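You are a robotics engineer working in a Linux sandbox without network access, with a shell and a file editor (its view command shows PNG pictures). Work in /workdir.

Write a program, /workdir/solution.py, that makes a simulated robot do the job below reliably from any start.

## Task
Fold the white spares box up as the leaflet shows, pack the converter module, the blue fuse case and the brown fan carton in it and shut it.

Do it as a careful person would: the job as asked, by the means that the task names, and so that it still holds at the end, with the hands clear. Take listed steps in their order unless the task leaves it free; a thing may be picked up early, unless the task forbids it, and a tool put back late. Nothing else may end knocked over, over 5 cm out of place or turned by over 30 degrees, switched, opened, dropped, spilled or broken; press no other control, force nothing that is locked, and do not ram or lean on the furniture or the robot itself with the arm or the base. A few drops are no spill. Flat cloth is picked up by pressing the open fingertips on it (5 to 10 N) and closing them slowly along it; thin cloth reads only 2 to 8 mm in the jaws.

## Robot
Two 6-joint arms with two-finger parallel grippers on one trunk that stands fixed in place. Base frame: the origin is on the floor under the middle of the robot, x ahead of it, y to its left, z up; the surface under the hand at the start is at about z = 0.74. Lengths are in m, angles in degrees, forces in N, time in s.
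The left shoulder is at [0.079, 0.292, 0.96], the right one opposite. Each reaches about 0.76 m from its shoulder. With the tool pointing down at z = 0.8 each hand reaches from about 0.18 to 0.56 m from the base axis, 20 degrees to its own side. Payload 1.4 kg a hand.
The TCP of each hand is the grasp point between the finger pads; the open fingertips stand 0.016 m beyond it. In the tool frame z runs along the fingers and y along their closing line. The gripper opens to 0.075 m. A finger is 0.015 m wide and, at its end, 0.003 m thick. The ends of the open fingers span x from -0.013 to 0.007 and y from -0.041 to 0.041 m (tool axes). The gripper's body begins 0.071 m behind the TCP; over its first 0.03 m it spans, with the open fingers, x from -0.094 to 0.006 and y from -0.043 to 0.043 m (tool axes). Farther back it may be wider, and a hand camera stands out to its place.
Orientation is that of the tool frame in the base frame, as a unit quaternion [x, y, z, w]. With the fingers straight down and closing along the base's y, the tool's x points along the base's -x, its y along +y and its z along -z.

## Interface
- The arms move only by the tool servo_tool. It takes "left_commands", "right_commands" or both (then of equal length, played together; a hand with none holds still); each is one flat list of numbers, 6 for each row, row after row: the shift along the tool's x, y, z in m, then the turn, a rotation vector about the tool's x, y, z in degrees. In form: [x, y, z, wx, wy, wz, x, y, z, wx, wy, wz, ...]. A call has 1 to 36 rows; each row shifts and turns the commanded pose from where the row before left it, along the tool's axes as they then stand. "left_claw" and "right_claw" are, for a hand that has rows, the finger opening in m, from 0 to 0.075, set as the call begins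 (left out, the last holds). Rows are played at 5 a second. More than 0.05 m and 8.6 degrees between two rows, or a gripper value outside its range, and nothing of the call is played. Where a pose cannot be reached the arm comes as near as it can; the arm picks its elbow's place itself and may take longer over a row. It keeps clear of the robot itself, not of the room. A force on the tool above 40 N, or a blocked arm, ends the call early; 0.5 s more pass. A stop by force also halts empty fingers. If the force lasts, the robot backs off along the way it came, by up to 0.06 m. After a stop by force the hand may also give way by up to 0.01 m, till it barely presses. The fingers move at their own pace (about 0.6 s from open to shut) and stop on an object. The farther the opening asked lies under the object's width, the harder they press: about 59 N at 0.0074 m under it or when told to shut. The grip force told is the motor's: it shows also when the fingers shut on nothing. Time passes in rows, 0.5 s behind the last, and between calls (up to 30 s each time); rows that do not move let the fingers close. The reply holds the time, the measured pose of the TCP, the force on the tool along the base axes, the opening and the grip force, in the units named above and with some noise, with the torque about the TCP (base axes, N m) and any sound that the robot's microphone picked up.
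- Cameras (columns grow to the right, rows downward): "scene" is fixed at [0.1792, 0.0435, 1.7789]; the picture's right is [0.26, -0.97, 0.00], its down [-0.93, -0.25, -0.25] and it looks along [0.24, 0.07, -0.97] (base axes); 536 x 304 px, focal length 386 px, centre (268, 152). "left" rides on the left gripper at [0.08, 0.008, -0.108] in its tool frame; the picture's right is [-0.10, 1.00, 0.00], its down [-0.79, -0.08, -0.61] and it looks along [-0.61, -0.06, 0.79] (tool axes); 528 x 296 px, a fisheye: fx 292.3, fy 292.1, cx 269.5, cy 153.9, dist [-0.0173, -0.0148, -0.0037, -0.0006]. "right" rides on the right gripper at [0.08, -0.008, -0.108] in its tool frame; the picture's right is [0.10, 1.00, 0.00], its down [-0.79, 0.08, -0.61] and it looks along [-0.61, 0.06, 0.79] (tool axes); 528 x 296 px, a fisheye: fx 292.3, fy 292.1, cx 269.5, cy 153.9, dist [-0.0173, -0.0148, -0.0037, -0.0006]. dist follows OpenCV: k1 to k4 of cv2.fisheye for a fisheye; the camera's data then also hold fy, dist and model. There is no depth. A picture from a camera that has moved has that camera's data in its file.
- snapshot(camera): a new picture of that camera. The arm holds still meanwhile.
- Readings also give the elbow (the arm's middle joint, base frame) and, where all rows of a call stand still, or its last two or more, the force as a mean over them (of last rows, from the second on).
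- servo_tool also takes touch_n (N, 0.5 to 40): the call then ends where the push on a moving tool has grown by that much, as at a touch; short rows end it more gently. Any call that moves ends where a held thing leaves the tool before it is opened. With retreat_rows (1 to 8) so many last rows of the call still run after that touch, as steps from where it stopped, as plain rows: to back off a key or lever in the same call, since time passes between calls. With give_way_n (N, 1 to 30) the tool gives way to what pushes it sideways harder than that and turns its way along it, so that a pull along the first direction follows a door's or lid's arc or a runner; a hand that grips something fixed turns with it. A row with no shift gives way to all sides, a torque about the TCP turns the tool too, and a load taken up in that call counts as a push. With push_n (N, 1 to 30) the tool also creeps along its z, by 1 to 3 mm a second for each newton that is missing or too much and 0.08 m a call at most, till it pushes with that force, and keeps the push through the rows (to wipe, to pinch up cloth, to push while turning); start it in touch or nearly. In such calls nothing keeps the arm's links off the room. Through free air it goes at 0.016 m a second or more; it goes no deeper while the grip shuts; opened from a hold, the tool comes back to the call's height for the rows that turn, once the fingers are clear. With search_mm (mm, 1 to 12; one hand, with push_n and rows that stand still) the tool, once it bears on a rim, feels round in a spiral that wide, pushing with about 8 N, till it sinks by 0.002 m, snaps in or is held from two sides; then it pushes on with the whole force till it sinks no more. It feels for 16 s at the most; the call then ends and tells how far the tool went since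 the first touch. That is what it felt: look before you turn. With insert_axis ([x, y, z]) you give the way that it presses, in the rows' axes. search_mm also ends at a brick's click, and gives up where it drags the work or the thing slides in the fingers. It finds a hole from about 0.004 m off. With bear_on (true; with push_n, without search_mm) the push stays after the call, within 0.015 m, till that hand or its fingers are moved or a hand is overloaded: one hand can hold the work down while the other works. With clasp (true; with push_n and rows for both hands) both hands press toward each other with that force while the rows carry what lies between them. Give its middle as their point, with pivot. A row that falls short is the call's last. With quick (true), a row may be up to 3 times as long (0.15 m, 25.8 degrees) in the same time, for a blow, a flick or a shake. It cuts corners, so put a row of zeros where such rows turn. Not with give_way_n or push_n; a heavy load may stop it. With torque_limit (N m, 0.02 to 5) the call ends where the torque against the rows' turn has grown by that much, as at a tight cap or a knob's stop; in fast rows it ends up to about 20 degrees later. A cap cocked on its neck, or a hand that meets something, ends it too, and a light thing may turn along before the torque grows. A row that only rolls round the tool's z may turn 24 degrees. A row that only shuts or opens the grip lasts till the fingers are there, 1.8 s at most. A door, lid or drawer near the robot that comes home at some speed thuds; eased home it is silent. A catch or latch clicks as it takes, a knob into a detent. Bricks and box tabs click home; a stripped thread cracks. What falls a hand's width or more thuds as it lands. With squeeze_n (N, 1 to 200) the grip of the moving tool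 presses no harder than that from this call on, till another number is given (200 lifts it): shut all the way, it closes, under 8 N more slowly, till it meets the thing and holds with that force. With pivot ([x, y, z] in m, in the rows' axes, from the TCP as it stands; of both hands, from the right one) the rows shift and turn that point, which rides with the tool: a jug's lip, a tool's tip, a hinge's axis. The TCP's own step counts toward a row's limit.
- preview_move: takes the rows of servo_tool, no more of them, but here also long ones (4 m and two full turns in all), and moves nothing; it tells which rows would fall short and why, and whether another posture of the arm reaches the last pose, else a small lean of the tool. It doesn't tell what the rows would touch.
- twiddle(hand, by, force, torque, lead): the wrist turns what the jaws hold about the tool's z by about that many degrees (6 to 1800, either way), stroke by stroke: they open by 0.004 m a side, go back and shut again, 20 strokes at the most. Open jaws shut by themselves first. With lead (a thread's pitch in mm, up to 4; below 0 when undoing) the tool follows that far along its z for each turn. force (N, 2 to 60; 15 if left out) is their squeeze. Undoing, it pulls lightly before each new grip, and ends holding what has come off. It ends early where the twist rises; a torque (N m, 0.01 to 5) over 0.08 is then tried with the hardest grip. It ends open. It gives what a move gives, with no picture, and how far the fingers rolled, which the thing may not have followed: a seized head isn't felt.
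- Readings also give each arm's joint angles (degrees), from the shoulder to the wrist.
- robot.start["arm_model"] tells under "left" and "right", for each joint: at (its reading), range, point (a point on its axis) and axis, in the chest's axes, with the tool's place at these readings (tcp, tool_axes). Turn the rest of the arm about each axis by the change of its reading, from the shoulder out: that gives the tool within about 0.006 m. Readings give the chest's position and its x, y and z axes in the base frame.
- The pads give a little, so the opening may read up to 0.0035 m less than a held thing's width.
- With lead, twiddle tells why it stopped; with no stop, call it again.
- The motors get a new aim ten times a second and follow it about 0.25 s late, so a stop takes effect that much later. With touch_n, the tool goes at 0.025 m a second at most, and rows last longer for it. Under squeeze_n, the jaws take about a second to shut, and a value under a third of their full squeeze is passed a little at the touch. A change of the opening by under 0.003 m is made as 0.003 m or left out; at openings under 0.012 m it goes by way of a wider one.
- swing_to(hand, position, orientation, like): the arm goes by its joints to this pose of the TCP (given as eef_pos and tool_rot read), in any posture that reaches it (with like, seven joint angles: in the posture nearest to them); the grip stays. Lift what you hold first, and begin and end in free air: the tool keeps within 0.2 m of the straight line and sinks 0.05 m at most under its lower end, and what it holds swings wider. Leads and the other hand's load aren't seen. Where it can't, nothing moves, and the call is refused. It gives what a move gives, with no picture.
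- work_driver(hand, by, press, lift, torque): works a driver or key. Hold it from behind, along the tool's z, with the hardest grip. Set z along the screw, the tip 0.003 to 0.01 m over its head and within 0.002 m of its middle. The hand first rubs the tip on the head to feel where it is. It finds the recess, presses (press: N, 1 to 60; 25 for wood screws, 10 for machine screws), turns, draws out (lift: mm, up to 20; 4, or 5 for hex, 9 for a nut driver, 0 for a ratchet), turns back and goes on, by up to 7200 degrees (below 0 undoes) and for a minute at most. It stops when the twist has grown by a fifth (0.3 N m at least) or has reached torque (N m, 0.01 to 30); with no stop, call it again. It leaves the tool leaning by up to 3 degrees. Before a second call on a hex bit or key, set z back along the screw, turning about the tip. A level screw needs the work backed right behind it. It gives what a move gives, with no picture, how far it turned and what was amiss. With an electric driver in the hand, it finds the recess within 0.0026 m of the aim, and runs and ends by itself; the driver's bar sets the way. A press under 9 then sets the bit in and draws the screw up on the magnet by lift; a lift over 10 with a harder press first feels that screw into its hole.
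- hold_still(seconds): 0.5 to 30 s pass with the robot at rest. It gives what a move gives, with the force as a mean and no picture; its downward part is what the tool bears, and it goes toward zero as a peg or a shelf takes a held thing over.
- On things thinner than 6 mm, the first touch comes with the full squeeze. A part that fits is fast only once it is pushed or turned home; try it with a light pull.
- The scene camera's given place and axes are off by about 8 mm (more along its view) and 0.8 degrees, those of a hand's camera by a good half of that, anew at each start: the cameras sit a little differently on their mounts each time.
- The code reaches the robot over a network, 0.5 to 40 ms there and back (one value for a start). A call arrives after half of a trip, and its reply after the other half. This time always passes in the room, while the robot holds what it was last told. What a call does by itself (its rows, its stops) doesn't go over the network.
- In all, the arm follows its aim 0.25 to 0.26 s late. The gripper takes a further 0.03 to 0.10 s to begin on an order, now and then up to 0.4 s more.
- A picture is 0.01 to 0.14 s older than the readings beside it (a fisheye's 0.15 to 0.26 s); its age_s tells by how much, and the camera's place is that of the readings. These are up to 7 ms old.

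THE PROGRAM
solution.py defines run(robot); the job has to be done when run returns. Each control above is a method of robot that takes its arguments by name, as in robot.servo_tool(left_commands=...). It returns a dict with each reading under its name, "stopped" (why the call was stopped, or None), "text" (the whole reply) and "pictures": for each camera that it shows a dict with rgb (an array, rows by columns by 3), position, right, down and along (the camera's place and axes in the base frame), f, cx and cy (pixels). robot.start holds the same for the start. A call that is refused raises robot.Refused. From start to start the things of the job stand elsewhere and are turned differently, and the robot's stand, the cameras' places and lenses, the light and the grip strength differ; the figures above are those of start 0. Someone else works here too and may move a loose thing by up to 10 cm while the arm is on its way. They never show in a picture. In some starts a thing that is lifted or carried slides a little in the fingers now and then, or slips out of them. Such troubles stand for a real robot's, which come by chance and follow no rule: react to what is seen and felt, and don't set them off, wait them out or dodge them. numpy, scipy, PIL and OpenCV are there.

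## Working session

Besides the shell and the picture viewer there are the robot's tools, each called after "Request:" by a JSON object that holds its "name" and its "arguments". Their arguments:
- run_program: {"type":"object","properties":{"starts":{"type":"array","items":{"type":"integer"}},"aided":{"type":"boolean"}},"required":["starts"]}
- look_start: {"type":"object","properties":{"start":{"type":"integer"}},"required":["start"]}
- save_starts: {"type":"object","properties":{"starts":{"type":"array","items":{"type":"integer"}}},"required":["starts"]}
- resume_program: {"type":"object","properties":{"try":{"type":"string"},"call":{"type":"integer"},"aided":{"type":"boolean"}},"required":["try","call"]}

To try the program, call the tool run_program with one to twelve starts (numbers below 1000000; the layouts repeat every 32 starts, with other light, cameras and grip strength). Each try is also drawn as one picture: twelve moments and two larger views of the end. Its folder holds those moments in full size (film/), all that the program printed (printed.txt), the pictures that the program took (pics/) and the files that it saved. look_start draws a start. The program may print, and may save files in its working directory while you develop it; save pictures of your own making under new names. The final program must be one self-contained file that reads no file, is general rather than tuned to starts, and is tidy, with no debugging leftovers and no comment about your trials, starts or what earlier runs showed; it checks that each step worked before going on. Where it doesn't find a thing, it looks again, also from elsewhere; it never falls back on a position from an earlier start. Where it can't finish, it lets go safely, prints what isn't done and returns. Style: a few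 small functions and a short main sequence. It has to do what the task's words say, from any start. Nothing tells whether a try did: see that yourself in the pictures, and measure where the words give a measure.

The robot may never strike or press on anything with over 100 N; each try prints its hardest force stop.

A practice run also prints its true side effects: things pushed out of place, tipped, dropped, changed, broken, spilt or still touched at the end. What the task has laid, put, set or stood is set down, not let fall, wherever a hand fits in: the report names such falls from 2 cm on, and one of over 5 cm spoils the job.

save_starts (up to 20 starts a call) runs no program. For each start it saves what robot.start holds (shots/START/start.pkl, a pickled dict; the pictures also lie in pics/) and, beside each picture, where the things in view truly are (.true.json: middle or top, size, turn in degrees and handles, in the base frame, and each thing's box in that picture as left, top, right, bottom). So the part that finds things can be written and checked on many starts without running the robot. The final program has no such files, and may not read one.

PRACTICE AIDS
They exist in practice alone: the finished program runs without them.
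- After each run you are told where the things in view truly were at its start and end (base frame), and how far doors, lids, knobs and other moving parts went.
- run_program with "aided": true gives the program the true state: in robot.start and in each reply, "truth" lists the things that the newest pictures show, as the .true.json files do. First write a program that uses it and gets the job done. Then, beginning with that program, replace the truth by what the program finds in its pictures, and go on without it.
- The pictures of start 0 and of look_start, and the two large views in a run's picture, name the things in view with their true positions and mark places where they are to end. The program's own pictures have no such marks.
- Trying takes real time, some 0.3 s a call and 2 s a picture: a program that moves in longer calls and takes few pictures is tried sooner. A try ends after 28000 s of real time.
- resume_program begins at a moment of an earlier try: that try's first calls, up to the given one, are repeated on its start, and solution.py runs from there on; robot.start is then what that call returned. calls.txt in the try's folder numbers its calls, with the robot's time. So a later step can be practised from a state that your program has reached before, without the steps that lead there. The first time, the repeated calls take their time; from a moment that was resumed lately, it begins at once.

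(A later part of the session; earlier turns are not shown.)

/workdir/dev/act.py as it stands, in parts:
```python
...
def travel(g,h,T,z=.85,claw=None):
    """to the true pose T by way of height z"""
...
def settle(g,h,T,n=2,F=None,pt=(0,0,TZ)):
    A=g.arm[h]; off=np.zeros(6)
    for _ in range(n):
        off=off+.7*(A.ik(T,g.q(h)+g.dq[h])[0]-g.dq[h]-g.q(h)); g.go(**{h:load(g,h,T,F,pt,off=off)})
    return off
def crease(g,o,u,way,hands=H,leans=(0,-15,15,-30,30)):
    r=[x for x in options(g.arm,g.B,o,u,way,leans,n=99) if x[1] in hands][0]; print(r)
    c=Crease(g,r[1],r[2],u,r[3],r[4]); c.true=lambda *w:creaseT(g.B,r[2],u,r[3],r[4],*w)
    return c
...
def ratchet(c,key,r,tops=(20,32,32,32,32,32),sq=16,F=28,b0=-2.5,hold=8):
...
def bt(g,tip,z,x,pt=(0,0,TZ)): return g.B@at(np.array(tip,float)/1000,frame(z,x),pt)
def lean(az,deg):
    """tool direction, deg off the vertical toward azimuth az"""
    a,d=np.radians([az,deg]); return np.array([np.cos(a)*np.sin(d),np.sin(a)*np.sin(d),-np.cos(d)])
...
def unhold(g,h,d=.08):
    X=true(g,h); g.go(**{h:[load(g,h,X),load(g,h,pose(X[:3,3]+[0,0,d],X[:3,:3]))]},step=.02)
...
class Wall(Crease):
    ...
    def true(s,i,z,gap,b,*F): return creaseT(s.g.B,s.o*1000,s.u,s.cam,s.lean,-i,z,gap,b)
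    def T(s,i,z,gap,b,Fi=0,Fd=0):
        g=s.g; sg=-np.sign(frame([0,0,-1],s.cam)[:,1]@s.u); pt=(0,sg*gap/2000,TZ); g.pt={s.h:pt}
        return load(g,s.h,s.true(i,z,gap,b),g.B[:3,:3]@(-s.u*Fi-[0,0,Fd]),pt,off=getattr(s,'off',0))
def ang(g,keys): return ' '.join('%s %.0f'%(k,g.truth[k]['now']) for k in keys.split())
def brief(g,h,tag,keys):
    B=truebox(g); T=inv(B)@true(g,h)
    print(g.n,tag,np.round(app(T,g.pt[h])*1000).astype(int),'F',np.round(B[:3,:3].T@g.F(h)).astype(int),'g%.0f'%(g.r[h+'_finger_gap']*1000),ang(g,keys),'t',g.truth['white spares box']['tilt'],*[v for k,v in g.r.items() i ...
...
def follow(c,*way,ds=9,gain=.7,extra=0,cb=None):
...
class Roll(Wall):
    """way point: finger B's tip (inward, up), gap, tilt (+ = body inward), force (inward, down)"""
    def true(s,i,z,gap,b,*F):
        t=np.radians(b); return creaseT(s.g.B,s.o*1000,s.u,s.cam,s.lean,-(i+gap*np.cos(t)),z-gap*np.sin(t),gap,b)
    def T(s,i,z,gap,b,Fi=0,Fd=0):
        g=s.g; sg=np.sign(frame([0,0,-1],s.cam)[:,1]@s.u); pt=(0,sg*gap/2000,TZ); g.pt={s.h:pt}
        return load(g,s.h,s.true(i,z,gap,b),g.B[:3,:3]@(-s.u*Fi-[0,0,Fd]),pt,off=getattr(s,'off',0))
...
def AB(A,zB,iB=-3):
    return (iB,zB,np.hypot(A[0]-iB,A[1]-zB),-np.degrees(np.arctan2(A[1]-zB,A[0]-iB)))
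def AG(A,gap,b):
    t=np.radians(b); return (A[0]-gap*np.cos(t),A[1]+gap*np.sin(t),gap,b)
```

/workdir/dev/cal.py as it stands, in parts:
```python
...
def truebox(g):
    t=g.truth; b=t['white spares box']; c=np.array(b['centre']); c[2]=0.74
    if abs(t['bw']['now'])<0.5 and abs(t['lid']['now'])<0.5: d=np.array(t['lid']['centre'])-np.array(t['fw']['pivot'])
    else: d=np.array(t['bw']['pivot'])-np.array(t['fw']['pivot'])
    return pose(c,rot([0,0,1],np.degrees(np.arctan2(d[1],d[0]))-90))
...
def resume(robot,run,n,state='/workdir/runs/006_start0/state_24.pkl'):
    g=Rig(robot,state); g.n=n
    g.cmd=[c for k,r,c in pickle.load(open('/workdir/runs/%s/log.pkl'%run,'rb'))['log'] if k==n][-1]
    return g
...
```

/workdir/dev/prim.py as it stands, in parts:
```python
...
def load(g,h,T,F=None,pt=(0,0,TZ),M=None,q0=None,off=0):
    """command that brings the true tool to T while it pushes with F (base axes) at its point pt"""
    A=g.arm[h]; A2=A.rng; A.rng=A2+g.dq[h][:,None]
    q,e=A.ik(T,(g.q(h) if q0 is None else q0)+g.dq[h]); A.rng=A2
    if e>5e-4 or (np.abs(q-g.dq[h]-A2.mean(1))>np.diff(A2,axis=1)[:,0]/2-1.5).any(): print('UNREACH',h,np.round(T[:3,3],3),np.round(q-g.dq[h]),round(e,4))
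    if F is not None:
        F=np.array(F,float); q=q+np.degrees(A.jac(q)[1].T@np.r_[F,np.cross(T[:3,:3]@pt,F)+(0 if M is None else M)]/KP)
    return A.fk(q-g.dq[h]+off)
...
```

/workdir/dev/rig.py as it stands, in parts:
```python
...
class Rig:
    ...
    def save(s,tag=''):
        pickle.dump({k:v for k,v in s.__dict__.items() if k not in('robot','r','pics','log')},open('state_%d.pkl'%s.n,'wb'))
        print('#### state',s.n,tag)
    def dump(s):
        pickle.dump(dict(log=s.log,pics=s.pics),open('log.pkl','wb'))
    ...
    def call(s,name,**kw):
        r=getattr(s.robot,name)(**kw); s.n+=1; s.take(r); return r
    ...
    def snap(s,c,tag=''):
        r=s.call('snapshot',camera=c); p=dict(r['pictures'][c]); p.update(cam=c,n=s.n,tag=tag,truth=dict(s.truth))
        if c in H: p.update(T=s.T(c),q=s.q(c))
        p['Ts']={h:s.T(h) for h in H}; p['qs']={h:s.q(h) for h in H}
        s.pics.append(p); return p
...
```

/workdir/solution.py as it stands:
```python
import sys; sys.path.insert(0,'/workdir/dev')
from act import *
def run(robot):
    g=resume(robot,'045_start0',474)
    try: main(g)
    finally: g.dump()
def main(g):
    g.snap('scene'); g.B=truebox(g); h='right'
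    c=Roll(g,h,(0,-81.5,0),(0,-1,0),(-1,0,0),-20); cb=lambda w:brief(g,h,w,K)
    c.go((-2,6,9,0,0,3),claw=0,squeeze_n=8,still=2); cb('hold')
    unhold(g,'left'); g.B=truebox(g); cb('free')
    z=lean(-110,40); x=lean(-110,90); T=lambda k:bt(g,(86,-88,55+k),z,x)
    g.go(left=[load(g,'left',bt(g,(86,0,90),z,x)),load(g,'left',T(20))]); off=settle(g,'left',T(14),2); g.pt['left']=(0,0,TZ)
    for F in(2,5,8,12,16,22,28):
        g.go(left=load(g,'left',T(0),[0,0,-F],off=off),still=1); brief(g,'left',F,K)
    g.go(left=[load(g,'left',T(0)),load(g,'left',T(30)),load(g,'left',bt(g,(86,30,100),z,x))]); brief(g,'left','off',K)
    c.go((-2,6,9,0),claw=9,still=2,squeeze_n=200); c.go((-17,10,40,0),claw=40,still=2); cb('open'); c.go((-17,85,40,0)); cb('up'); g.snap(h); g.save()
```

Request:
{"name": "resume_program", "arguments": {"try": "045_start0", "call": 474, "aided": true}}

```text
start 0: the program crashed; ended at 908 s after 4 calls; force stops 0; side effects: sp box front is still touched; sp box inner is still touched; picture: runs/047_start0/film.png
truly, at the start (base frame, m): white spares box middle [0.415, 0.133, 0.741], turned -5.0 degrees; converter module middle [0.571, -0.081, 0.749], turned -130.0 degrees; white spares box inside top [0.415, 0.135, 0.743], turned -5.0 degrees; blue fuse case middle [0.406, -0.308, 0.749], turned -120.0 degrees; brown fan carton middle [0.434, -0.145, 0.749], turned 18.0 degrees; white spares box left side middle [0.287, 0.144, 0.741], turned to 0.0 degrees (shut 90.0, open 0.0); white spares box back wall middle [0.424, 0.241, 0.741], turned to -0.0 degrees (shut 90.0, open 0.0); white spares box left back ear middle [0.297, 0.251, 0.741], turned to 0.0 degrees (shut 90.0, open 0.0); white spares box front wall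 middle [0.406, 0.025, 0.741], turned to -0.0 degrees (shut 90.0, open 0.0); white spares box left front ear middle [0.278, 0.037, 0.741], turned to -0.0 degrees (shut 90.0, open 0.0); white spares box wall top middle [0.403, -0.005, 0.741], turned to -0.0 degrees (shut 90.0, open 0.0); white spares box right side middle [0.543, 0.122, 0.741], turned to 0.0 degrees (shut 90.0, open 0.0); white spares box lid middle [0.433, 0.344, 0.741], turned to 0.0 degrees (shut 90.0, open 0.0); white spares box left lid wing middle [0.317, 0.357, 0.741], turned to 0.0 degrees (shut 90.0, open 0.0); white spares box right back ear middle [0.552, 0.229, 0.741], turned to 0.0 degrees (shut 90.0, open 0.0); white spares box inner wall middle [0.4, -0.034, 0.741], turned to -0.0 degrees (shut 90.0, open 0.0)
truly, at the end (base frame, m): white spares box middle [0.405, 0.173, 0.742], turned -2.0 degrees; converter module middle [0.571, -0.081, 0.749], turned -130.0 degrees; white spares box inside top [0.405, 0.175, 0.743], turned -2.0 degrees; blue fuse case middle [0.406, -0.308, 0.749], turned -120.0 degrees; brown fan carton middle [0.434, -0.145, 0.749], turned 18.0 degrees; white spares box front wall middle [0.402, 0.092, 0.768], turned to 90.1 degrees (shut 90.0, open 0.0); white spares box inner wall middle [0.402, 0.098, 0.771], turned to 112.2 degrees (shut 90.0, open 0.0); white spares box wall top middle [0.402, 0.095, 0.796], turned to 67.8 degrees (shut 90.0, open 0.0); white spares box left front ear middle [0.329, 0.098, 0.769], turned to 89.7 degrees (shut 90.0, open 0.0); white spares box right side middle [0.507, 0.169, 0.768], turned to 88.2 degrees (shut 90.0, open 0.0); white spares box left side middle [0.303, 0.177, 0.768], turned to 88.2 degrees (shut 90.0,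 open 0.0); white spares box right back ear middle [0.482, 0.253, 0.769], turned to 81.7 degrees (shut 90.0, open 0.0); white spares box left back ear middle [0.335, 0.258, 0.769], turned to 82.7 degrees (shut 90.0, open 0.0); white spares box back wall middle [0.409, 0.281, 0.742], turned to 0.0 degrees (shut 90.0, open 0.0); leaflet middle [0.723, 0.229, 0.873], turned -90.0 degrees; white spares box right lid wing middle [0.531, 0.383, 0.742], turned to 0.6 degrees (shut 90.0, open 0.0)
truly, parts that move: white spares box left side turns from 90 (shut) to 0 (open) degrees: 0 at the start, 0 to 88.3 on the way, 88.2 at the end; white spares box back wall turns from 90 (shut) to 0 (open) degrees: -0 at the start, -0 to 0.2 on the way, 0 at the end; white spares box left back ear turns from 90 (shut) to 0 (open) degrees: 0 at the start, 0 to 82.7 on the way, 82.7 at the end; white spares box front wall turns from 90 (shut) to 0 (open) degrees: -0 at the start, -0 to 90.4 on the way, 90.1 at the end; white spares box left front ear turns from 90 (shut) to 0 (open) degrees: -0 at the start, -0 to 89.9 on the way, 89.7 at the end; white spares box wall top turns from 90 (shut) to 0 (open) degrees: -0 at the start, -0 to 68 on the way, 67.8 at the end; white spares box right side turns from 90 (shut) to 0 (open) degrees: 0 at the start, 0 to 88.3 on the way, 88.2 at the end; white spares box lid turns from 90 (shut) to 0 (open) degrees: 0 at the start, 0 to 0 on the way, -0 at the end
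476 hold [  3 -85   1] F [0 1 2] g9 fw 90 wt 68 iw 112 sL 88 sR 88 efL 90 efR -0 t 0
477 free [  3 -85   1] F [-1  1  1] g9 fw 90 wt 68 iw 112 sL 88 sR 88 efL 90 efR -0 t 0
STOP  ['left : row 11 (row 11: joint 4 at its end (1 is at the shoulder); short by 0.007 m and 3.0 degrees)']
Traceback (most recent call last):
  File "solution.py", line 5, in run
    try: main(g)
         ~~~~^^^
  File "solution.py", line 13, in main
    g.go(left=[load(g,'left',bt(g,(86,0,90),z,x)),load(g,'left',T(20))]); off=settle(g,'left',T(14),2); g.pt['left']=(0,0,TZ)
    ~~~~^^^^^^^^^^^^^^^^^^^^^^^^^^^^^^^^^^^^^^^^^^^^^^^^^^^^^^^^^^^^^^^^
  File "/workdir/dev/rig.py", line 78, in go
    if short and getattr(s,'strict',True): raise RuntimeError('short')
                                           ^^^^^^^^^^^^^^^^^^^^^^^^^^^
RuntimeError: short
```

```bash
cd /workdir; python3 - <<'E'
s=open('solution.py').read()
s=s.replace("z=lean(-110,40); x=lean(-110,90)","z=lean(-95,45); x=lean(-95,90)").replace("g.go(left=[load(g,'left',bt(g,(86,0,90),z,x)),load(g,'left',T(20))]);","travel(g,'left',bt(g,(86,-20,80),z,x),z=.82); g.go(left=load(g,'left',T(20)));").replace("(86,30,100)","(86,-20,90)")
open('solution.py','w').write(s)
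E
```

```text
(no output)
```

Request:
{"name": "resume_program", "arguments": {"try": "045_start0", "call": 474, "aided": true}}

```text
start 0: the program ran to its end; ended at 926 s after 20 calls; force stops 0; side effects: sp box front is still touched; sp box inner is still touched; picture: runs/048_start0/film.png
truly, at the start (base frame, m): white spares box middle [0.415, 0.133, 0.741], turned -5.0 degrees; converter module middle [0.571, -0.081, 0.749], turned -130.0 degrees; white spares box inside top [0.415, 0.135, 0.743], turned -5.0 degrees; blue fuse case middle [0.406, -0.308, 0.749], turned -120.0 degrees; brown fan carton middle [0.434, -0.145, 0.749], turned 18.0 degrees; white spares box left side middle [0.287, 0.144, 0.741], turned to 0.0 degrees (shut 90.0, open 0.0); white spares box back wall middle [0.424, 0.241, 0.741], turned to -0.0 degrees (shut 90.0, open 0.0); white spares box left back ear middle [0.297, 0.251, 0.741], turned to 0.0 degrees (shut 90.0, open 0.0); white spares box front wall middle [0.406, 0.025, 0.741], turned to -0.0 degrees (shut 90.0, open 0.0); white spares box left front ear middle [0.278, 0.037, 0.741], turned to -0.0 degrees (shut 90.0, open 0.0); white spares box wall top middle [0.403, -0.005, 0.741], turned to -0.0 degrees (shut 90.0, open 0.0); white spares box right side middle [0.543, 0.122, 0.741], turned to 0.0 degrees (shut 90.0, open 0.0); white spares box lid middle [0.433, 0.344, 0.741], turned to 0.0 degrees (shut 90.0, open 0.0); white spares box left lid wing middle [0.317, 0.357, 0.741], turned to 0.0 degrees (shut 90.0, open 0.0); white spares box right back ear middle [0.552, 0.229, 0.741], turned to 0.0 degrees (shut 90.0, open 0.0); white spares box inner wall middle [0.4, -0.034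, 0.741], turned to -0.0 degrees (shut 90.0, open 0.0)
truly, at the end (base frame, m): white spares box middle [0.404, 0.155, 0.802], turned -3.0 degrees; converter module middle [0.571, -0.081, 0.749], turned -130.0 degrees; white spares box inside top [0.404, 0.157, 0.803], turned -3.0 degrees; blue fuse case middle [0.406, -0.308, 0.749], turned -120.0 degrees; brown fan carton middle [0.434, -0.145, 0.749], turned 18.0 degrees; white spares box inner wall middle [0.4, 0.097, 0.847], turned to 92.2 degrees (shut 90.0, open 0.0); white spares box front wall middle [0.399, 0.075, 0.836], turned to 86.1 degrees (shut 90.0, open 0.0); white spares box wall top middle [0.398, 0.079, 0.865], turned to 47.6 degrees (shut 90.0, open 0.0); white spares box right side middle [0.505, 0.153, 0.832], turned to 88.1 degrees (shut 90.0, open 0.0); white spares box left front ear middle [0.326, 0.083, 0.834], turned to 89.3 degrees (shut 90.0, open 0.0); white spares box right back ear middle [0.481, 0.237, 0.824], turned to 81.7 degrees (shut 90.0, open 0.0); white spares box left side middle [0.301, 0.163, 0.825], turned to 88.1 degrees (shut 90.0, open 0.0); white spares box left back ear middle [0.334, 0.243, 0.819], turned to 82.6 degrees (shut 90.0, open 0.0); white spares box back wall middle [0.409, 0.263, 0.791], turned to -1.6 degrees (shut 90.0, open 0.0); leaflet middle [0.723, 0.229, 0.873], turned -90.0 degrees; white spares box right lid wing middle [0.532, 0.363, 0.781], turned to 0.6 degrees (shut 90.0, open 0.0)
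truly, parts that move: white spares box left side turns from 90 (shut) to 0 (open) degrees: 0 at the start, 0 to 88.3 on the way, 88.1 at the end; white spares box back wall turns from 90 (shut) to 0 (open) degrees: -0 at the start, -1.6 to 0.4 on the way, -1.6 at the end; white spares box left back ear turns from 90 (shut) to 0 (open) degrees: 0 at the start, 0 to 82.7 on the way, 82.6 at the end; white spares box front wall turns from 90 (shut) to 0 (open) degrees: -0 at the start, -0 to 90.4 on the way, 86.1 at the end; white spares box left front ear turns from 90 (shut) to 0 (open) degrees: -0 at the start, -0 to 89.9 on the way, 89.3 at the end; white spares box wall top turns from 90 (shut) to 0 (open) degrees: -0 at the start, -0 to 68 on the way, 47.6 at the end; white spares box right side turns from 90 (shut) to 0 (open) degrees: 0 at the start, 0 to 88.3 on the way, 88.1 at the end; white spares box lid turns from 90 (shut) to 0 (open) degrees: 0 at the start, -0.1 to 0 on the way, -0.1 at the end
476 hold [  3 -85   2] F [1 2 1] g9 fw 90 wt 68 iw 112 sL 88 sR 88 efL 90 efR -0 t 0
477 free [  3 -85   1] F [0 2 1] g9 fw 90 wt 68 iw 112 sL 88 sR 88 efL 90 efR -0 t 0
483 2 [ 86 -91  68] F [1 1 8] g0 fw 90 wt 67 iw 112 sL 88 sR 88 efL 90 efR -0 t 0
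484 5 [ 85 -91  64] F [-1  1 10] g0 fw 90 wt 67 iw 113 sL 88 sR 88 efL 90 efR -0 t 0
485 8 [ 85 -90  61] F [-1  0 14] g0 fw 90 wt 67 iw 113 sL 88 sR 88 efL 90 efR -0 t 0
486 12 [ 84 -88  55] F [ 0 -1 16] g0 fw 90 wt 67 iw 113 sL 88 sR 88 efL 90 efR -0 t 0
487 16 [ 84 -88  52] F [ 0 -2 20] g0 fw 90 wt 67 iw 113 sL 88 sR 88 efL 90 efR -0 t 0
488 22 [ 81 -88  49] F [ 0 -1 24] g0 fw 90 wt 67 iw 113 sL 88 sR 88 efL 90 efR -0 t 0
489 28 [ 79 -88  45] F [ 4  0 29] g0 fw 90 wt 67 iw 113 sL 88 sR 88 efL 90 efR -0 t 0
490 off [100 -26 145] F [-5 -2  1] g0 fw 90 wt 67 iw 113 sL 88 sR 88 efL 90 efR -0 t 0
492 open [  4 -86   8] F [-1 -2  0] g40 fw 86 wt 52 iw 89 sL 88 sR 88 efL 89 efR -0 t 0
493 up [  4 -84  76] F [-1 -1 -2] g40 fw 86 wt 48 iw 92 sL 88 sR 88 efL 89 efR -0 t 6
#### state 494
```

```bash
cd /workdir; ls runs/048_start0/film; python3 - <<'E'
import cv2,glob
fs=sorted(glob.glob('runs/048_start0/film/*.png')); im=[cv2.imread(f) for f in fs]; print(im[0].shape)
h,w=im[0].shape[:2]
c=[cv2.resize(i[int(h*.25):int(h*.85),int(w*.3):int(w*.75)],None,fx=2,fy=2,interpolation=cv2.INTER_CUBIC) for i in (im[5],im[7],im[8],im[11])]
cv2.imwrite('v/m.png',cv2.vconcat([cv2.hconcat(c[:2]),cv2.hconcat(c[2:])]))
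E
```

```text
00_902s.png
01_902s.png
02_902s.png
03_902s.png
04_902s.png
05_902s.png
06_902s.png
07_902s.png
08_902s.png
09_926s.png
10_926s.png
11_926s.png
(400, 640, 3)
```

View /workdir/v/m.png

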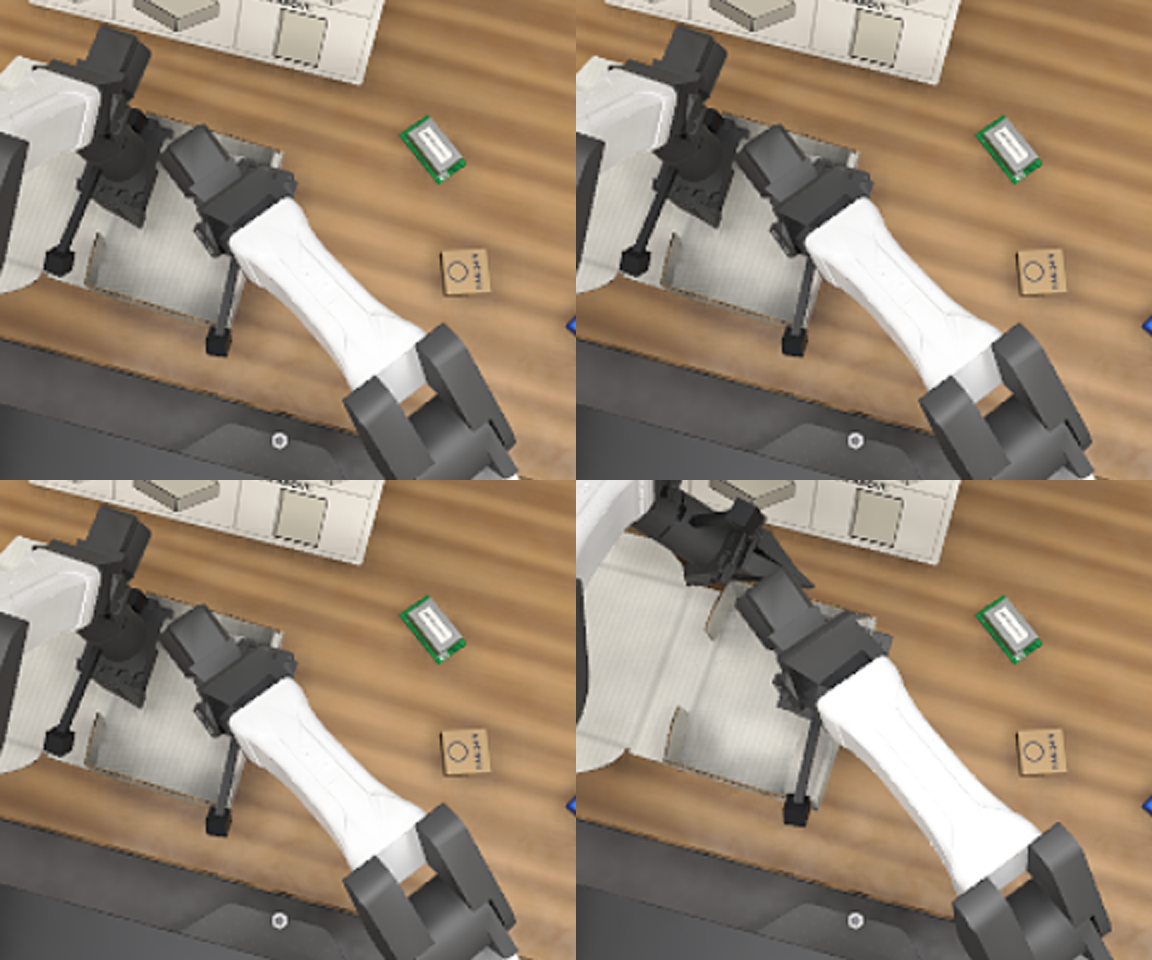

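```bash
cd /workdir; python3 - <<'E'
s=open('solution.py').read()
s=s.replace("z=lean(-95,45); x=lean(-95,90)","z=lean(-90,52); x=lean(-180,90)").replace("(86,-88,55+k)","(82,-86,53+k)")
s=s.replace("    g.go(left=[load(g,'left',T(0))","    g.snap('left'); g.snap('right'); g.go(left=[load(g,'left',T(0))").replace("c.go((-17,85,40,0)); cb('up');","")
open('solution.py','w').write(s)
E
```

```text
(no output)
```

Request:
{"name": "resume_program", "arguments": {"try": "045_start0", "call": 474, "aided": true}}

```text
start 0: the program crashed; ended at 909 s after 6 calls; force stops 0; side effects: sp box front is still touched; sp box inner is still touched; picture: runs/049_start0/film.png
truly, at the start (base frame, m): white spares box middle [0.415, 0.133, 0.741], turned -5.0 degrees; converter module middle [0.571, -0.081, 0.749], turned -130.0 degrees; white spares box inside top [0.415, 0.135, 0.743], turned -5.0 degrees; blue fuse case middle [0.406, -0.308, 0.749], turned -120.0 degrees; brown fan carton middle [0.434, -0.145, 0.749], turned 18.0 degrees; white spares box left side middle [0.287, 0.144, 0.741], turned to 0.0 degrees (shut 90.0, open 0.0); white spares box back wall middle [0.424, 0.241, 0.741], turned to -0.0 degrees (shut 90.0, open 0.0); white spares box left back ear middle [0.297, 0.251, 0.741], turned to 0.0 degrees (shut 90.0, open 0.0); white spares box front wall middle [0.406, 0.025, 0.741], turned to -0.0 degrees (shut 90.0, open 0.0); white spares box left front ear middle [0.278, 0.037, 0.741], turned to -0.0 degrees (shut 90.0, open 0.0); white spares box wall top middle [0.403, -0.005, 0.741], turned to -0.0 degrees (shut 90.0, open 0.0); white spares box right side middle [0.543, 0.122, 0.741], turned to 0.0 degrees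 (shut 90.0, open 0.0); white spares box lid middle [0.433, 0.344, 0.741], turned to 0.0 degrees (shut 90.0, open 0.0); white spares box left lid wing middle [0.317, 0.357, 0.741], turned to 0.0 degrees (shut 90.0, open 0.0); white spares box right back ear middle [0.552, 0.229, 0.741], turned to 0.0 degrees (shut 90.0, open 0.0); white spares box inner wall middle [0.4, -0.034, 0.741], turned to -0.0 degrees (shut 90.0, open 0.0)
truly, at the end (base frame, m): white spares box middle [0.405, 0.173, 0.742], turned -2.0 degrees; converter module middle [0.571, -0.081, 0.749], turned -130.0 degrees; white spares box inside top [0.405, 0.175, 0.743], turned -2.0 degrees; blue fuse case middle [0.406, -0.308, 0.749], turned -120.0 degrees; brown fan carton middle [0.434, -0.145, 0.749], turned 18.0 degrees; white spares box front wall middle [0.402, 0.091, 0.768], turned to 90.1 degrees (shut 90.0, open 0.0); white spares box inner wall middle [0.402, 0.098, 0.771], turned to 112.5 degrees (shut 90.0, open 0.0); white spares box wall top middle [0.402, 0.095, 0.796], turned to 67.5 degrees (shut 90.0, open 0.0); white spares box left front ear middle [0.329, 0.097, 0.769], turned to 89.7 degrees (shut 90.0, open 0.0); white spares box left side middle [0.303, 0.177, 0.768], turned to 88.2 degrees (shut 90.0, open 0.0); white spares box right side middle [0.507, 0.169, 0.768], turned to 88.2 degrees (shut 90.0, open 0.0); white spares box left back ear middle [0.335, 0.258, 0.769], turned to 82.7 degrees (shut 90.0, open 0.0); white spares box right back ear middle [0.482, 0.252, 0.769], turned to 81.7 degrees (shut 90.0, open 0.0); white spares box back wall middle [0.409, 0.281, 0.742], turned to -0.0 degrees (shut 90.0, open 0.0); leaflet middle [0.723, 0.229, 0.873],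 turned -90.0 degrees; white spares box lid middle [0.413, 0.384, 0.742], turned to 0.0 degrees (shut 90.0, open 0.0)
truly, parts that move: white spares box left side turns from 90 (shut) to 0 (open) degrees: 0 at the start, 0 to 88.3 on the way, 88.2 at the end; white spares box back wall turns from 90 (shut) to 0 (open) degrees: -0 at the start, -0 to 0.2 on the way, -0 at the end; white spares box left back ear turns from 90 (shut) to 0 (open) degrees: 0 at the start, 0 to 82.7 on the way, 82.7 at the end; white spares box front wall turns from 90 (shut) to 0 (open) degrees: -0 at the start, -0 to 90.4 on the way, 90.1 at the end; white spares box left front ear turns from 90 (shut) to 0 (open) degrees: -0 at the start, -0 to 89.9 on the way, 89.7 at the end; white spares box wall top turns from 90 (shut) to 0 (open) degrees: -0 at the start, -0 to 68 on the way, 67.5 at the end; white spares box right side turns from 90 (shut) to 0 (open) degrees: 0 at the start, 0 to 88.3 on the way, 88.2 at the end; white spares box lid turns from 90 (shut) to 0 (open) degrees: 0 at the start, 0 to 0 on the way, 0 at the end
476 hold [  3 -85   2] F [1 2 1] g9 fw 90 wt 68 iw 112 sL 88 sR 88 efL 90 efR -0 t 0
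477 free [  3 -85   1] F [0 2 1] g9 fw 90 wt 68 iw 112 sL 88 sR 88 efL 90 efR -0 t 0
STOP  ['left : row 3 (row 3: the arm would meet the other arm; short by 0.007 m and 0.0 degrees)']
Traceback (most recent call last):
  File "solution.py", line 5, in run
    try: main(g)
         ~~~~^^^
  File "solution.py", line 13, in main
    travel(g,'left',bt(g,(86,-20,80),z,x),z=.82); g.go(left=load(g,'left',T(20))); off=settle(g,'left',T(14),2); g.pt['left']=(0,0,TZ)
                                                  ~~~~^^^^^^^^^^^^^^^^^^^^^^^^^^^
  File "/workdir/dev/rig.py", line 78, in go
    if short and getattr(s,'strict',True): raise RuntimeError('short')
                                           ^^^^^^^^^^^^^^^^^^^^^^^^^^^
RuntimeError: short
```

```bash
cd /workdir; python3 - <<'E'
s=open('solution.py').read()
s=s.replace("    unhold(g,'left');","    c.go((-4,10,13,0),claw=13,still=1,squeeze_n=200); c=Roll(g,h,(-45,-81.5,0),(0,-1,0),(-1,0,0),-20); c.go((-4,10,13,0)); c.off=settle(g,h,c.true(-4,10,13,0),1); c.go((-2,10,9,0),claw=0,squeeze_n=8,still=2); cb('moved')\n    unhold(g,'left');")
s=s.replace("(82,-86,53+k)","(70,-86,53+k)").replace("(86,-20,80)","(70,-20,80)").replace("(86,-20,90)","(70,-20,90)").replace("c.go((-2,6,9,0),claw=9","c.go((-2,10,9,0),claw=9")
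open('solution.py','w').write(s)
E
```

```text
(no output)
```

Request:
{"name": "resume_program", "arguments": {"try": "045_start0", "call": 474, "aided": true}}

```text
start 0: the program crashed; ended at 924 s after 22 calls; force stops 0; side effects: sp box front is still touched; sp box inner is still touched; picture: runs/050_start0/film.png
truly, at the start (base frame, m): white spares box middle [0.415, 0.133, 0.741], turned -5.0 degrees; converter module middle [0.571, -0.081, 0.749], turned -130.0 degrees; white spares box inside top [0.415, 0.135, 0.743], turned -5.0 degrees; blue fuse case middle [0.406, -0.308, 0.749], turned -120.0 degrees; brown fan carton middle [0.434, -0.145, 0.749], turned 18.0 degrees; white spares box left side middle [0.287, 0.144, 0.741], turned to 0.0 degrees (shut 90.0, open 0.0); white spares box back wall middle [0.424, 0.241, 0.741], turned to -0.0 degrees (shut 90.0, open 0.0); white spares box left back ear middle [0.297, 0.251, 0.741], turned to 0.0 degrees (shut 90.0, open 0.0); white spares box front wall middle [0.406, 0.025, 0.741], turned to -0.0 degrees (shut 90.0, open 0.0); white spares box left front ear middle [0.278, 0.037, 0.741], turned to -0.0 degrees (shut 90.0, open 0.0); white spares box wall top middle [0.403, -0.005, 0.741], turned to -0.0 degrees (shut 90.0, open 0.0); white spares box right side middle [0.543, 0.122, 0.741], turned to 0.0 degrees (shut 90.0, open 0.0); white spares box lid middle [0.433, 0.344, 0.741], turned to 0.0 degrees (shut 90.0, open 0.0); white spares box left lid wing middle [0.317, 0.357, 0.741], turned to 0.0 degrees (shut 90.0, open 0.0); white spares box right back ear middle [0.552, 0.229, 0.741], turned to 0.0 degrees (shut 90.0, open 0.0); white spares box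 inner wall middle [0.4, -0.034, 0.741], turned to -0.0 degrees (shut 90.0, open 0.0)
truly, at the end (base frame, m): white spares box middle [0.357, 0.169, 0.742], turned -2.0 degrees; converter module middle [0.571, -0.081, 0.749], turned -130.0 degrees; white spares box inside top [0.357, 0.171, 0.743], turned -2.0 degrees; blue fuse case middle [0.406, -0.308, 0.749], turned -120.0 degrees; brown fan carton middle [0.434, -0.145, 0.749], turned 18.0 degrees; white spares box front wall middle [0.354, 0.088, 0.768], turned to 90.1 degrees (shut 90.0, open 0.0); white spares box inner wall middle [0.354, 0.094, 0.771], turned to 112.7 degrees (shut 90.0, open 0.0); white spares box wall top middle [0.354, 0.091, 0.796], turned to 67.2 degrees (shut 90.0, open 0.0); white spares box left front ear middle [0.281, 0.094, 0.769], turned to 89.7 degrees (shut 90.0, open 0.0); white spares box left side middle [0.255, 0.173, 0.768], turned to 88.2 degrees (shut 90.0, open 0.0); white spares box right side middle [0.459, 0.166, 0.768], turned to 88.2 degrees (shut 90.0, open 0.0); white spares box left back ear middle [0.287, 0.254, 0.769], turned to 82.7 degrees (shut 90.0, open 0.0); white spares box right back ear middle [0.434, 0.252, 0.769], turned to 76.7 degrees (shut 90.0, open 0.0); white spares box back wall middle [0.361, 0.278, 0.741], turned to 0.0 degrees (shut 90.0, open 0.0); white spares box lid middle [0.365, 0.381, 0.741], turned to 0.0 degrees (shut 90.0, open 0.0); leaflet middle [0.723, 0.229, 0.873], turned -90.0 degrees
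truly, parts that move: white spares box left side turns from 90 (shut) to 0 (open) degrees: 0 at the start, 0 to 88.3 on the way, 88.2 at the end; white spares box back wall turns from 90 (shut) to 0 (open) degrees: -0 at the start, -0 to 2.1 on the way, 0 at the end; white spares box left back ear turns from 90 (shut) to 0 (open) degrees: 0 at the start, 0 to 82.7 on the way, 82.7 at the end; white spares box front wall turns from 90 (shut) to 0 (open) degrees: -0 at the start, -0 to 90.4 on the way, 90.1 at the end; white spares box left front ear turns from 90 (shut) to 0 (open) degrees: -0 at the start, -0 to 90 on the way, 89.7 at the end; white spares box wall top turns from 90 (shut) to 0 (open) degrees: -0 at the start, -0 to 68 on the way, 67.2 at the end; white spares box right side turns from 90 (shut) to 0 (open) degrees: 0 at the start, 0 to 88.4 on the way, 88.2 at the end; white spares box lid turns from 90 (shut) to 0 (open) degrees: 0 at the start, 0 to 0.2 on the way, 0 at the end
476 hold [  3 -85   2] F [2 3 2] g9 fw 90 wt 68 iw 112 sL 88 sR 88 efL 90 efR -0 t 0
480 moved [ -1 -79   9] F [1 0 0] g10 fw 90 wt 67 iw 113 sL 88 sR 88 efL 90 efR -0 t 2
481 free [  1 -79   9] F [-1  0  0] g9 fw 90 wt 67 iw 113 sL 88 sR 88 efL 90 efR -0 t 1
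487 2 [ 75 -88  53] F [1 0 3] g0 fw 90 wt 67 iw 113 sL 88 sR 88 efL 90 efR -0 t 2
488 5 [ 75 -88  52] F [2 1 4] g0 fw 90 wt 67 iw 113 sL 88 sR 88 efL 90 efR -0 t 2
489 8 [ 75 -88  50] F [4 1 8] g0 fw 90 wt 67 iw 113 sL 88 sR 88 efL 90 efR -0 t 2
490 12 [ 74 -88  49] F [ 4  0 10] g0 fw 90 wt 67 iw 113 sL 88 sR 88 efL 90 efR -0 t 2
491 16 [ 74 -88  48] F [ 4  1 13] g0 fw 90 wt 67 iw 113 sL 88 sR 88 efL 90 efR -0 t 2
492 22 [ 73 -88  47] F [ 4  1 19] g0 fw 90 wt 67 iw 113 sL 88 sR 88 efL 90 efR -0 t 2
493 28 [ 70 -87  43] F [ 2  0 24] g0 fw 90 wt 67 iw 113 sL 88 sR 88 efL 90 efR -0 t 0
STOP  ['left : row 8 (row 8: the arm would meet the other arm; short by 0.006 m and 0.0 degrees)']
Traceback (most recent call last):
  File "solution.py", line 5, in run
    try: main(g)
         ~~~~^^^
  File "solution.py", line 17, in main
    g.snap('left'); g.snap('right'); g.go(left=[load(g,'left',T(0)),load(g,'left',T(30)),load(g,'left',bt(g,(70,-20,90),z,x))]); brief(g,'left','off',K)
                                     ~~~~^^^^^^^^^^^^^^^^^^^^^^^^^^^^^^^^^^^^^^^^^^^^^^^^^^^^^^^^^^^^^^^^^^^^^^^^^^^^^^^^^^^^^^
  File "/workdir/dev/rig.py", line 78, in go
    if short and getattr(s,'strict',True): raise RuntimeError('short')
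                                           ^^^^^^^^^^^^^^^^^^^^^^^^^^^
RuntimeError: short
```

```bash
cd /workdir
cat > solution.py <<'E'
import sys; sys.path.insert(0,'/workdir/dev')
from act import *
def run(robot):
    g=resume(robot,'042_start0',383)
    try: main(g)
    finally: g.dump()
def main(g):
    g.snap('scene'); g.B=truebox(g); h='right'
    unhold(g,'left'); g.B=truebox(g)
    c=crease(g,[(-10,-134.5,0)],(0,-1,0),[(-12,3,70,0),(-8,3,50,35),(-8,3,3,35)],['left'],(-20,))
    travel(g,c.h,c.true(-12,70,75,0),claw=75); g.snap(c.h)
    for i in range(6):
        r=ratchet(c,'wt iw',58.8,tops=(35,),hold=.5,b0=-4,sq=12); print(ang(g,K))
        if r: break
    g.save()
E
```

```text
(no output)
```

Request:
{"name": "resume_program", "arguments": {"try": "042_start0", "call": 383, "aided": true}}

```text
start 0: the program ran to its end; ended at 916 s after 72 calls; force stops 0; side effects: none; picture: runs/051_start0/film.png
truly, at the start (base frame, m): white spares box middle [0.415, 0.133, 0.741], turned -5.0 degrees; converter module middle [0.571, -0.081, 0.749], turned -130.0 degrees; white spares box inside top [0.415, 0.135, 0.743], turned -5.0 degrees; blue fuse case middle [0.406, -0.308, 0.749], turned -120.0 degrees; brown fan carton middle [0.434, -0.145, 0.749], turned 18.0 degrees; white spares box left side middle [0.287, 0.144, 0.741], turned to 0.0 degrees (shut 90.0, open 0.0); white spares box back wall middle [0.424, 0.241, 0.741], turned to -0.0 degrees (shut 90.0, open 0.0); white spares box left back ear middle [0.297, 0.251, 0.741], turned to 0.0 degrees (shut 90.0, open 0.0); white spares box front wall middle [0.406, 0.025, 0.741], turned to -0.0 degrees (shut 90.0, open 0.0); white spares box left front ear middle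 [0.278, 0.037, 0.741], turned to -0.0 degrees (shut 90.0, open 0.0); white spares box wall top middle [0.403, -0.005, 0.741], turned to -0.0 degrees (shut 90.0, open 0.0); white spares box right side middle [0.543, 0.122, 0.741], turned to 0.0 degrees (shut 90.0, open 0.0); white spares box lid middle [0.433, 0.344, 0.741], turned to 0.0 degrees (shut 90.0, open 0.0); white spares box left lid wing middle [0.317, 0.357, 0.741], turned to 0.0 degrees (shut 90.0, open 0.0); white spares box right back ear middle [0.552, 0.229, 0.741], turned to 0.0 degrees (shut 90.0, open 0.0); white spares box inner wall middle [0.4, -0.034, 0.741], turned to -0.0 degrees (shut 90.0, open 0.0)
truly, at the end (base frame, m): white spares box middle [0.398, 0.273, 0.742], turned -1.0 degrees; converter module middle [0.571, -0.081, 0.749], turned -130.0 degrees; white spares box inside top [0.398, 0.275, 0.743], turned -1.0 degrees; blue fuse case middle [0.406, -0.308, 0.749], turned -120.0 degrees; brown fan carton middle [0.434, -0.145, 0.749], turned 18.0 degrees; white spares box inner wall middle [0.395, 0.119, 0.765], turned to 52.5 degrees (shut 90.0, open 0.0); white spares box wall top middle [0.395, 0.135, 0.742], turned to 7.6 degrees (shut 90.0, open 0.0); white spares box front wall middle [0.396, 0.165, 0.741], turned to 0.0 degrees (shut 90.0, open 0.0); white spares box left front ear middle [0.321, 0.193, 0.77], turned to 83.7 degrees (shut 90.0, open 0.0); white spares box right front ear middle [0.472, 0.19, 0.771], turned to 83.1 degrees (shut 90.0, open 0.0); white spares box left side middle [0.294, 0.275, 0.768], turned to 85.1 degrees (shut 90.0, open 0.0); white spares box right side middle [0.502, 0.271, 0.768], turned to 83.7 degrees (shut 90.0, open 0.0);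 white spares box left back ear middle [0.324, 0.357, 0.77], turned to 82.2 degrees (shut 90.0, open 0.0); white spares box right back ear middle [0.475, 0.355, 0.771], turned to 81.3 degrees (shut 90.0, open 0.0); white spares box back wall middle [0.4, 0.381, 0.742], turned to -0.0 degrees (shut 90.0, open 0.0); leaflet middle [0.723, 0.229, 0.873], turned -90.0 degrees
truly, parts that move: white spares box left side turns from 90 (shut) to 0 (open) degrees: 0 at the start, 0 to 85.5 on the way, 85.1 at the end; white spares box back wall turns from 90 (shut) to 0 (open) degrees: -0 at the start, -0.1 to 0.2 on the way, -0 at the end; white spares box left back ear turns from 90 (shut) to 0 (open) degrees: 0 at the start, 0 to 83.7 on the way, 82.2 at the end; white spares box front wall turns from 90 (shut) to 0 (open) degrees: -0 at the start, -1.5 to 0.7 on the way, 0 at the end; white spares box left front ear turns from 90 (shut) to 0 (open) degrees: -0 at the start, -0 to 84.8 on the way, 83.7 at the end; white spares box wall top turns from 90 (shut) to 0 (open) degrees: -0 at the start, -0 to 20.1 on the way, 7.6 at the end; white spares box right side turns from 90 (shut) to 0 (open) degrees: 0 at the start, 0 to 83.8 on the way, 83.7 at the end; white spares box lid turns from 90 (shut) to 0 (open) degrees: 0 at the start, -0.1 to 0.1 on the way, -0 at the end
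(21.0, 'left', (-10, -134.5, 0), [-1, 0, 0], -20, 49, 41, 86, [26, 36, 126, -17, 70, 39])
400 squeezed 0.8 6.6 66 top (44.3, 42.3, 56) rest 11.0
fw -0 wt 4 iw 7 sL 85 sR 84 efL 85 efR 84
411 squeezed 11.3 10.7 67 top (54.6, 51.8, 53) rest 17.5
fw -0 wt 5 iw 12 sL 85 sR 84 efL 84 efR 84
STOP stopped in row 5 (left hand): the arm was blocked (hand on something outside); the command []
422 squeezed 17.6 12.3 65 top (45.7, 47.9, 38) rest 21.4
fw -1 wt 4 iw 17 sL 85 sR 84 efL 84 efR 84
STOP stopped in row 5 (left hand): the arm was blocked (hand on something outside); the command []
433 squeezed 22.2 0.0 59 top (49.7, 52.2, 40) rest 24.7
fw -1 wt 4 iw 21 sL 85 sR 84 efL 84 efR 83
444 squeezed 25.3 5.8 59 top (70.8, 69.0, 47) rest 32.5
fw 0 wt 7 iw 26 sL 85 sR 84 efL 84 efR 83
455 squeezed 39.8 6.5 54 top (105.1, 124.2, 12) rest 60.1
fw 0 wt 8 iw 52 sL 85 sR 84 efL 84 efR 83
#### state 455
```

```bash
cd /workdir
cat >> dev/act.py <<'E'
def anchor(g,h):
    g.anc=(h,app(true(g,h),[0,0,TZ]),g.B.copy())
_take=Rig.take
def take(s,r):
    _take(s,r)
    if getattr(s,'anc',None) and 'clock' in r:
        h,p,B=s.anc; s.B=B.copy(); s.B[:2,3]+=(app(true(s,h),[0,0,TZ])-p)[:2]
Rig.take=take
def PR(fw,wt,iw,r,o=2):
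    d=lambda a:np.array([-np.cos(np.radians(a)),np.sin(np.radians(a))])
    return np.array([0,1.5])+53*d(fw)+6.8*d(fw+wt)+r*d(fw+wt+iw)+o*d(fw+wt+iw-90)
E
cat > solution.py <<'E'
import sys; sys.path.insert(0,'/workdir/dev')
from act import *
def run(robot):
    g=resume(robot,'045_start0',431)
    try: main(g)
    finally: g.dump()
def main(g):
    g.snap('scene'); g.B=truebox(g); h='right'; anchor(g,'left')
    c=Roll(g,h,(-10,-81.5,0),(0,-1,0),(-1,0,0),-20); cb=lambda w:brief(g,h,np.round(w[:4]),K)
    c.go((-125,22,3,-52),claw=0,still=2); c.w=(-125,22,3,-52); g.snap(h)
    follow(c,(-105,24,3,-52),*[(*PR(a,14,10,40),3,-52) for a in(20,40,60,75)],ds=14); cb(c.w)
    follow(c,AG(PR(84,16,11,40),35,-55),*[AB(PR(*p),z) for p,z in[((88,25,14,40),38),((88,40,14,38),36),((87,55,14,34),33),((86,70,14,30),30),((86,85,14,27),27),((86,90,20,27),25)]],cb=cb,extra=1,ds=12); g.save()
    g.call('hold_still',seconds=30); cb(c.w); g.save()
    follow(c,*[AB(PR(88,88,iw,r),z) for iw,r,z in[(35,28,24),(50,30,22),(65,32,21),(75,33,21)]],cb=cb); g.snap(h); g.save()
    c.go((-3,21,10,0),claw=0,still=3,squeeze_n=15); cb((0,0)); c.go((-3,21,10,0),claw=0,still=3,squeeze_n=200); cb((0,0)); g.snap(h); g.save()
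E
```

```text
(no output)
```

Request:
{"name": "resume_program", "arguments": {"try": "045_start0", "call": 431, "aided": true}}

```text
start 0: the program ran to its end; ended at 933 s after 46 calls; force stops 1, the hardest at 40 N; side effects: sp box is still touched; sp box front is still touched; sp box roll is still touched; sp box inner is still touched; picture: runs/052_start0/film.png
truly, at the start (base frame, m): white spares box middle [0.415, 0.133, 0.741], turned -5.0 degrees; converter module middle [0.571, -0.081, 0.749], turned -130.0 degrees; white spares box inside top [0.415, 0.135, 0.743], turned -5.0 degrees; blue fuse case middle [0.406, -0.308, 0.749], turned -120.0 degrees; brown fan carton middle [0.434, -0.145, 0.749], turned 18.0 degrees; white spares box left side middle [0.287, 0.144, 0.741], turned to 0.0 degrees (shut 90.0, open 0.0); white spares box back wall middle [0.424, 0.241, 0.741], turned to -0.0 degrees (shut 90.0, open 0.0); white spares box left back ear middle [0.297, 0.251, 0.741], turned to 0.0 degrees (shut 90.0, open 0.0); white spares box front wall middle [0.406, 0.025, 0.741], turned to -0.0 degrees (shut 90.0, open 0.0); white spares box left front ear middle [0.278, 0.037, 0.741], turned to -0.0 degrees (shut 90.0, open 0.0); white spares box wall top middle [0.403, -0.005, 0.741], turned to -0.0 degrees (shut 90.0, open 0.0); white spares box right side middle [0.543, 0.122, 0.741], turned to 0.0 degrees (shut 90.0, open 0.0); white spares box lid middle [0.433, 0.344, 0.741], turned to 0.0 degrees (shut 90.0, open 0.0); white spares box left lid wing middle [0.317, 0.357, 0.741], turned to 0.0 degrees (shut 90.0, open 0.0); white spares box right back ear middle [0.552, 0.229, 0.741], turned to 0.0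 degrees (shut 90.0, open 0.0); white spares box inner wall middle [0.4, -0.034, 0.741], turned to -0.0 degrees (shut 90.0, open 0.0)
truly, at the end (base frame, m): white spares box middle [0.406, 0.224, 0.742], turned 1.0 degrees; converter module middle [0.571, -0.081, 0.749], turned -130.0 degrees; white spares box inside top [0.406, 0.226, 0.743], turned 1.0 degrees; blue fuse case middle [0.406, -0.308, 0.749], turned -120.0 degrees; brown fan carton middle [0.434, -0.145, 0.749], turned 18.0 degrees; white spares box wall top middle [0.407, 0.131, 0.797], turned to 5.2 degrees (shut 90.0, open 0.0); white spares box front wall middle [0.407, 0.137, 0.768], turned to 78.4 degrees (shut 90.0, open 0.0); white spares box inner wall middle [0.407, 0.128, 0.826], turned to 0.1 degrees (shut 90.0, open 0.0); white spares box left front ear middle [0.332, 0.144, 0.771], turned to 87.7 degrees (shut 90.0, open 0.0); white spares box right front ear middle [0.485, 0.145, 0.774], turned to 86.6 degrees (shut 90.0, open 0.0); white spares box left side middle [0.302, 0.223, 0.768], turned to 83.6 degrees (shut 90.0, open 0.0); white spares box left back ear middle [0.329, 0.305, 0.771], turned to 82.8 degrees (shut 90.0, open 0.0); white spares box back wall middle [0.405, 0.332, 0.742], turned to 0.0 degrees (shut 90.0, open 0.0); white spares box right back ear middle [0.483, 0.308, 0.774], turned to 81.8 degrees (shut 90.0, open 0.0); white spares box right side middle [0.513, 0.226, 0.768], turned to 78.3 degrees (shut 90.0, open 0.0); white spares box lid middle [0.403, 0.435, 0.742], turned to -0.0 degrees (shut 90.0, open 0.0)
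truly, parts that move: white spares box left side turns from 90 (shut) to 0 (open) degrees: 0 at the start, 0 to 85.5 on the way, 83.6 at the end; white spares box back wall turns from 90 (shut) to 0 (open) degrees: -0 at the start, -0.2 to 1.1 on the way, 0 at the end; white spares box left back ear turns from 90 (shut) to 0 (open) degrees: 0 at the start, 0 to 83.7 on the way, 82.8 at the end; white spares box front wall turns from 90 (shut) to 0 (open) degrees: -0 at the start, -0.2 to 78.4 on the way, 78.4 at the end; white spares box left front ear turns from 90 (shut) to 0 (open) degrees: -0 at the start, -0 to 87.7 on the way, 87.7 at the end; white spares box wall top turns from 90 (shut) to 0 (open) degrees: -0 at the start, -0 to 24 on the way, 5.2 at the end; white spares box right side turns from 90 (shut) to 0 (open) degrees: 0 at the start, 0 to 84.7 on the way, 78.3 at the end; white spares box lid turns from 90 (shut) to 0 (open) degrees: 0 at the start, -0.2 to 0 on the way, -0 at the end
445 [-10.  99.   3. -52.] [ -2 -91 109] F [-2 -4  1] g0 fw 72 wt 15 iw 11 sL 84 sR 78 efL 87 efR 85 t 0
449 [-12.  70.  35. -55.] [  -1 -120   72] F [ 0 -1  1] g35 fw 54 wt 11 iw 8 sL 84 sR 78 efL 85 efR 84 t 0
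453 [ -3.  38.  62. -65.] [  -1 -114   45] F [-2 -5  4] g61 fw 55 wt 10 iw 6 sL 84 sR 78 efL 85 efR 84 t 0
456 [ -3.  36.  60. -55.] [  -2 -109   48] F [-1 -7  9] g61 fw 59 wt 10 iw 6 sL 84 sR 78 efL 85 efR 84 t 0
458 [ -3.  33.  55. -49.] [ -10 -121   17] F [-1  0  0] g55 fw 29 wt 9 iw 6 sL 84 sR 78 efL 85 efR 84 t 0
460 [ -3.  30.  49. -45.] [  -9 -118   24] F [-1  0 -2] g49 fw 35 wt 9 iw 6 sL 84 sR 78 efL 85 efR 84 t 0
462 [ -3.  27.  43. -40.] [  -9 -118   26] F [0 0 0] g43 fw 37 wt 9 iw 6 sL 84 sR 78 efL 85 efR 84 t 0
464 [ -3.  25.  41. -37.] [  -6 -115   30] F [-1 -1  0] g40 fw 43 wt 9 iw 6 sL 84 sR 78 efL 85 efR 84 t 0
#### state 464 
465 [ -3.  25.  41. -37.] [  -6 -115   30] F [-1 -2  0] g40 fw 43 wt 9 iw 6 sL 84 sR 78 efL 85 efR 84 t 0
#### state 465 
467 [ -3.  24.  38. -29.] [  -6 -116   27] F [-2 -2  0] g37 fw 42 wt 9 iw 6 sL 84 sR 78 efL 85 efR 84 t 0
469 [ -3.  22.  33. -23.] [  -6 -115   25] F [ 0 -2  1] g34 fw 45 wt 10 iw 7 sL 84 sR 78 efL 85 efR 84 t 0
471 [ -3.  21.  26. -15.] [  -7 -116   23] F [ 0 -1  1] g26 fw 49 wt 11 iw 7 sL 84 sR 78 efL 85 efR 84 t 0
473 [-3. 21. 21. -9.] [  -7 -116   24] F [-2 -3  0] g20 fw 53 wt 12 iw 8 sL 84 sR 78 efL 85 efR 84 t 0
#### state 474 
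475 [0 0] [ -7 -97  34] F [-1 -1  2] g4 fw 78 wt 5 iw 0 sL 84 sR 78 efL 88 efR 87 t 0
476 [0 0] [ -7 -98  34] F [2 3 3] g4 fw 78 wt 5 iw 0 sL 84 sR 78 efL 88 efR 87 t 0
#### state 477
```

```bash
cd /workdir
python3 - <<'E'
s=open('solution.py').read()
s=s.replace("g.snap('scene'); g.B=truebox(g); h='right'; anchor(g,'left')","g.go(left=load(g,'left',true(g,'left'),[0,0,-25]),still=1); print(g.F('left')); g.snap('scene'); g.B=truebox(g); h='right'; anchor(g,'left')")
open('solution.py','w').write(s)
E
```

```text
(no output)
```

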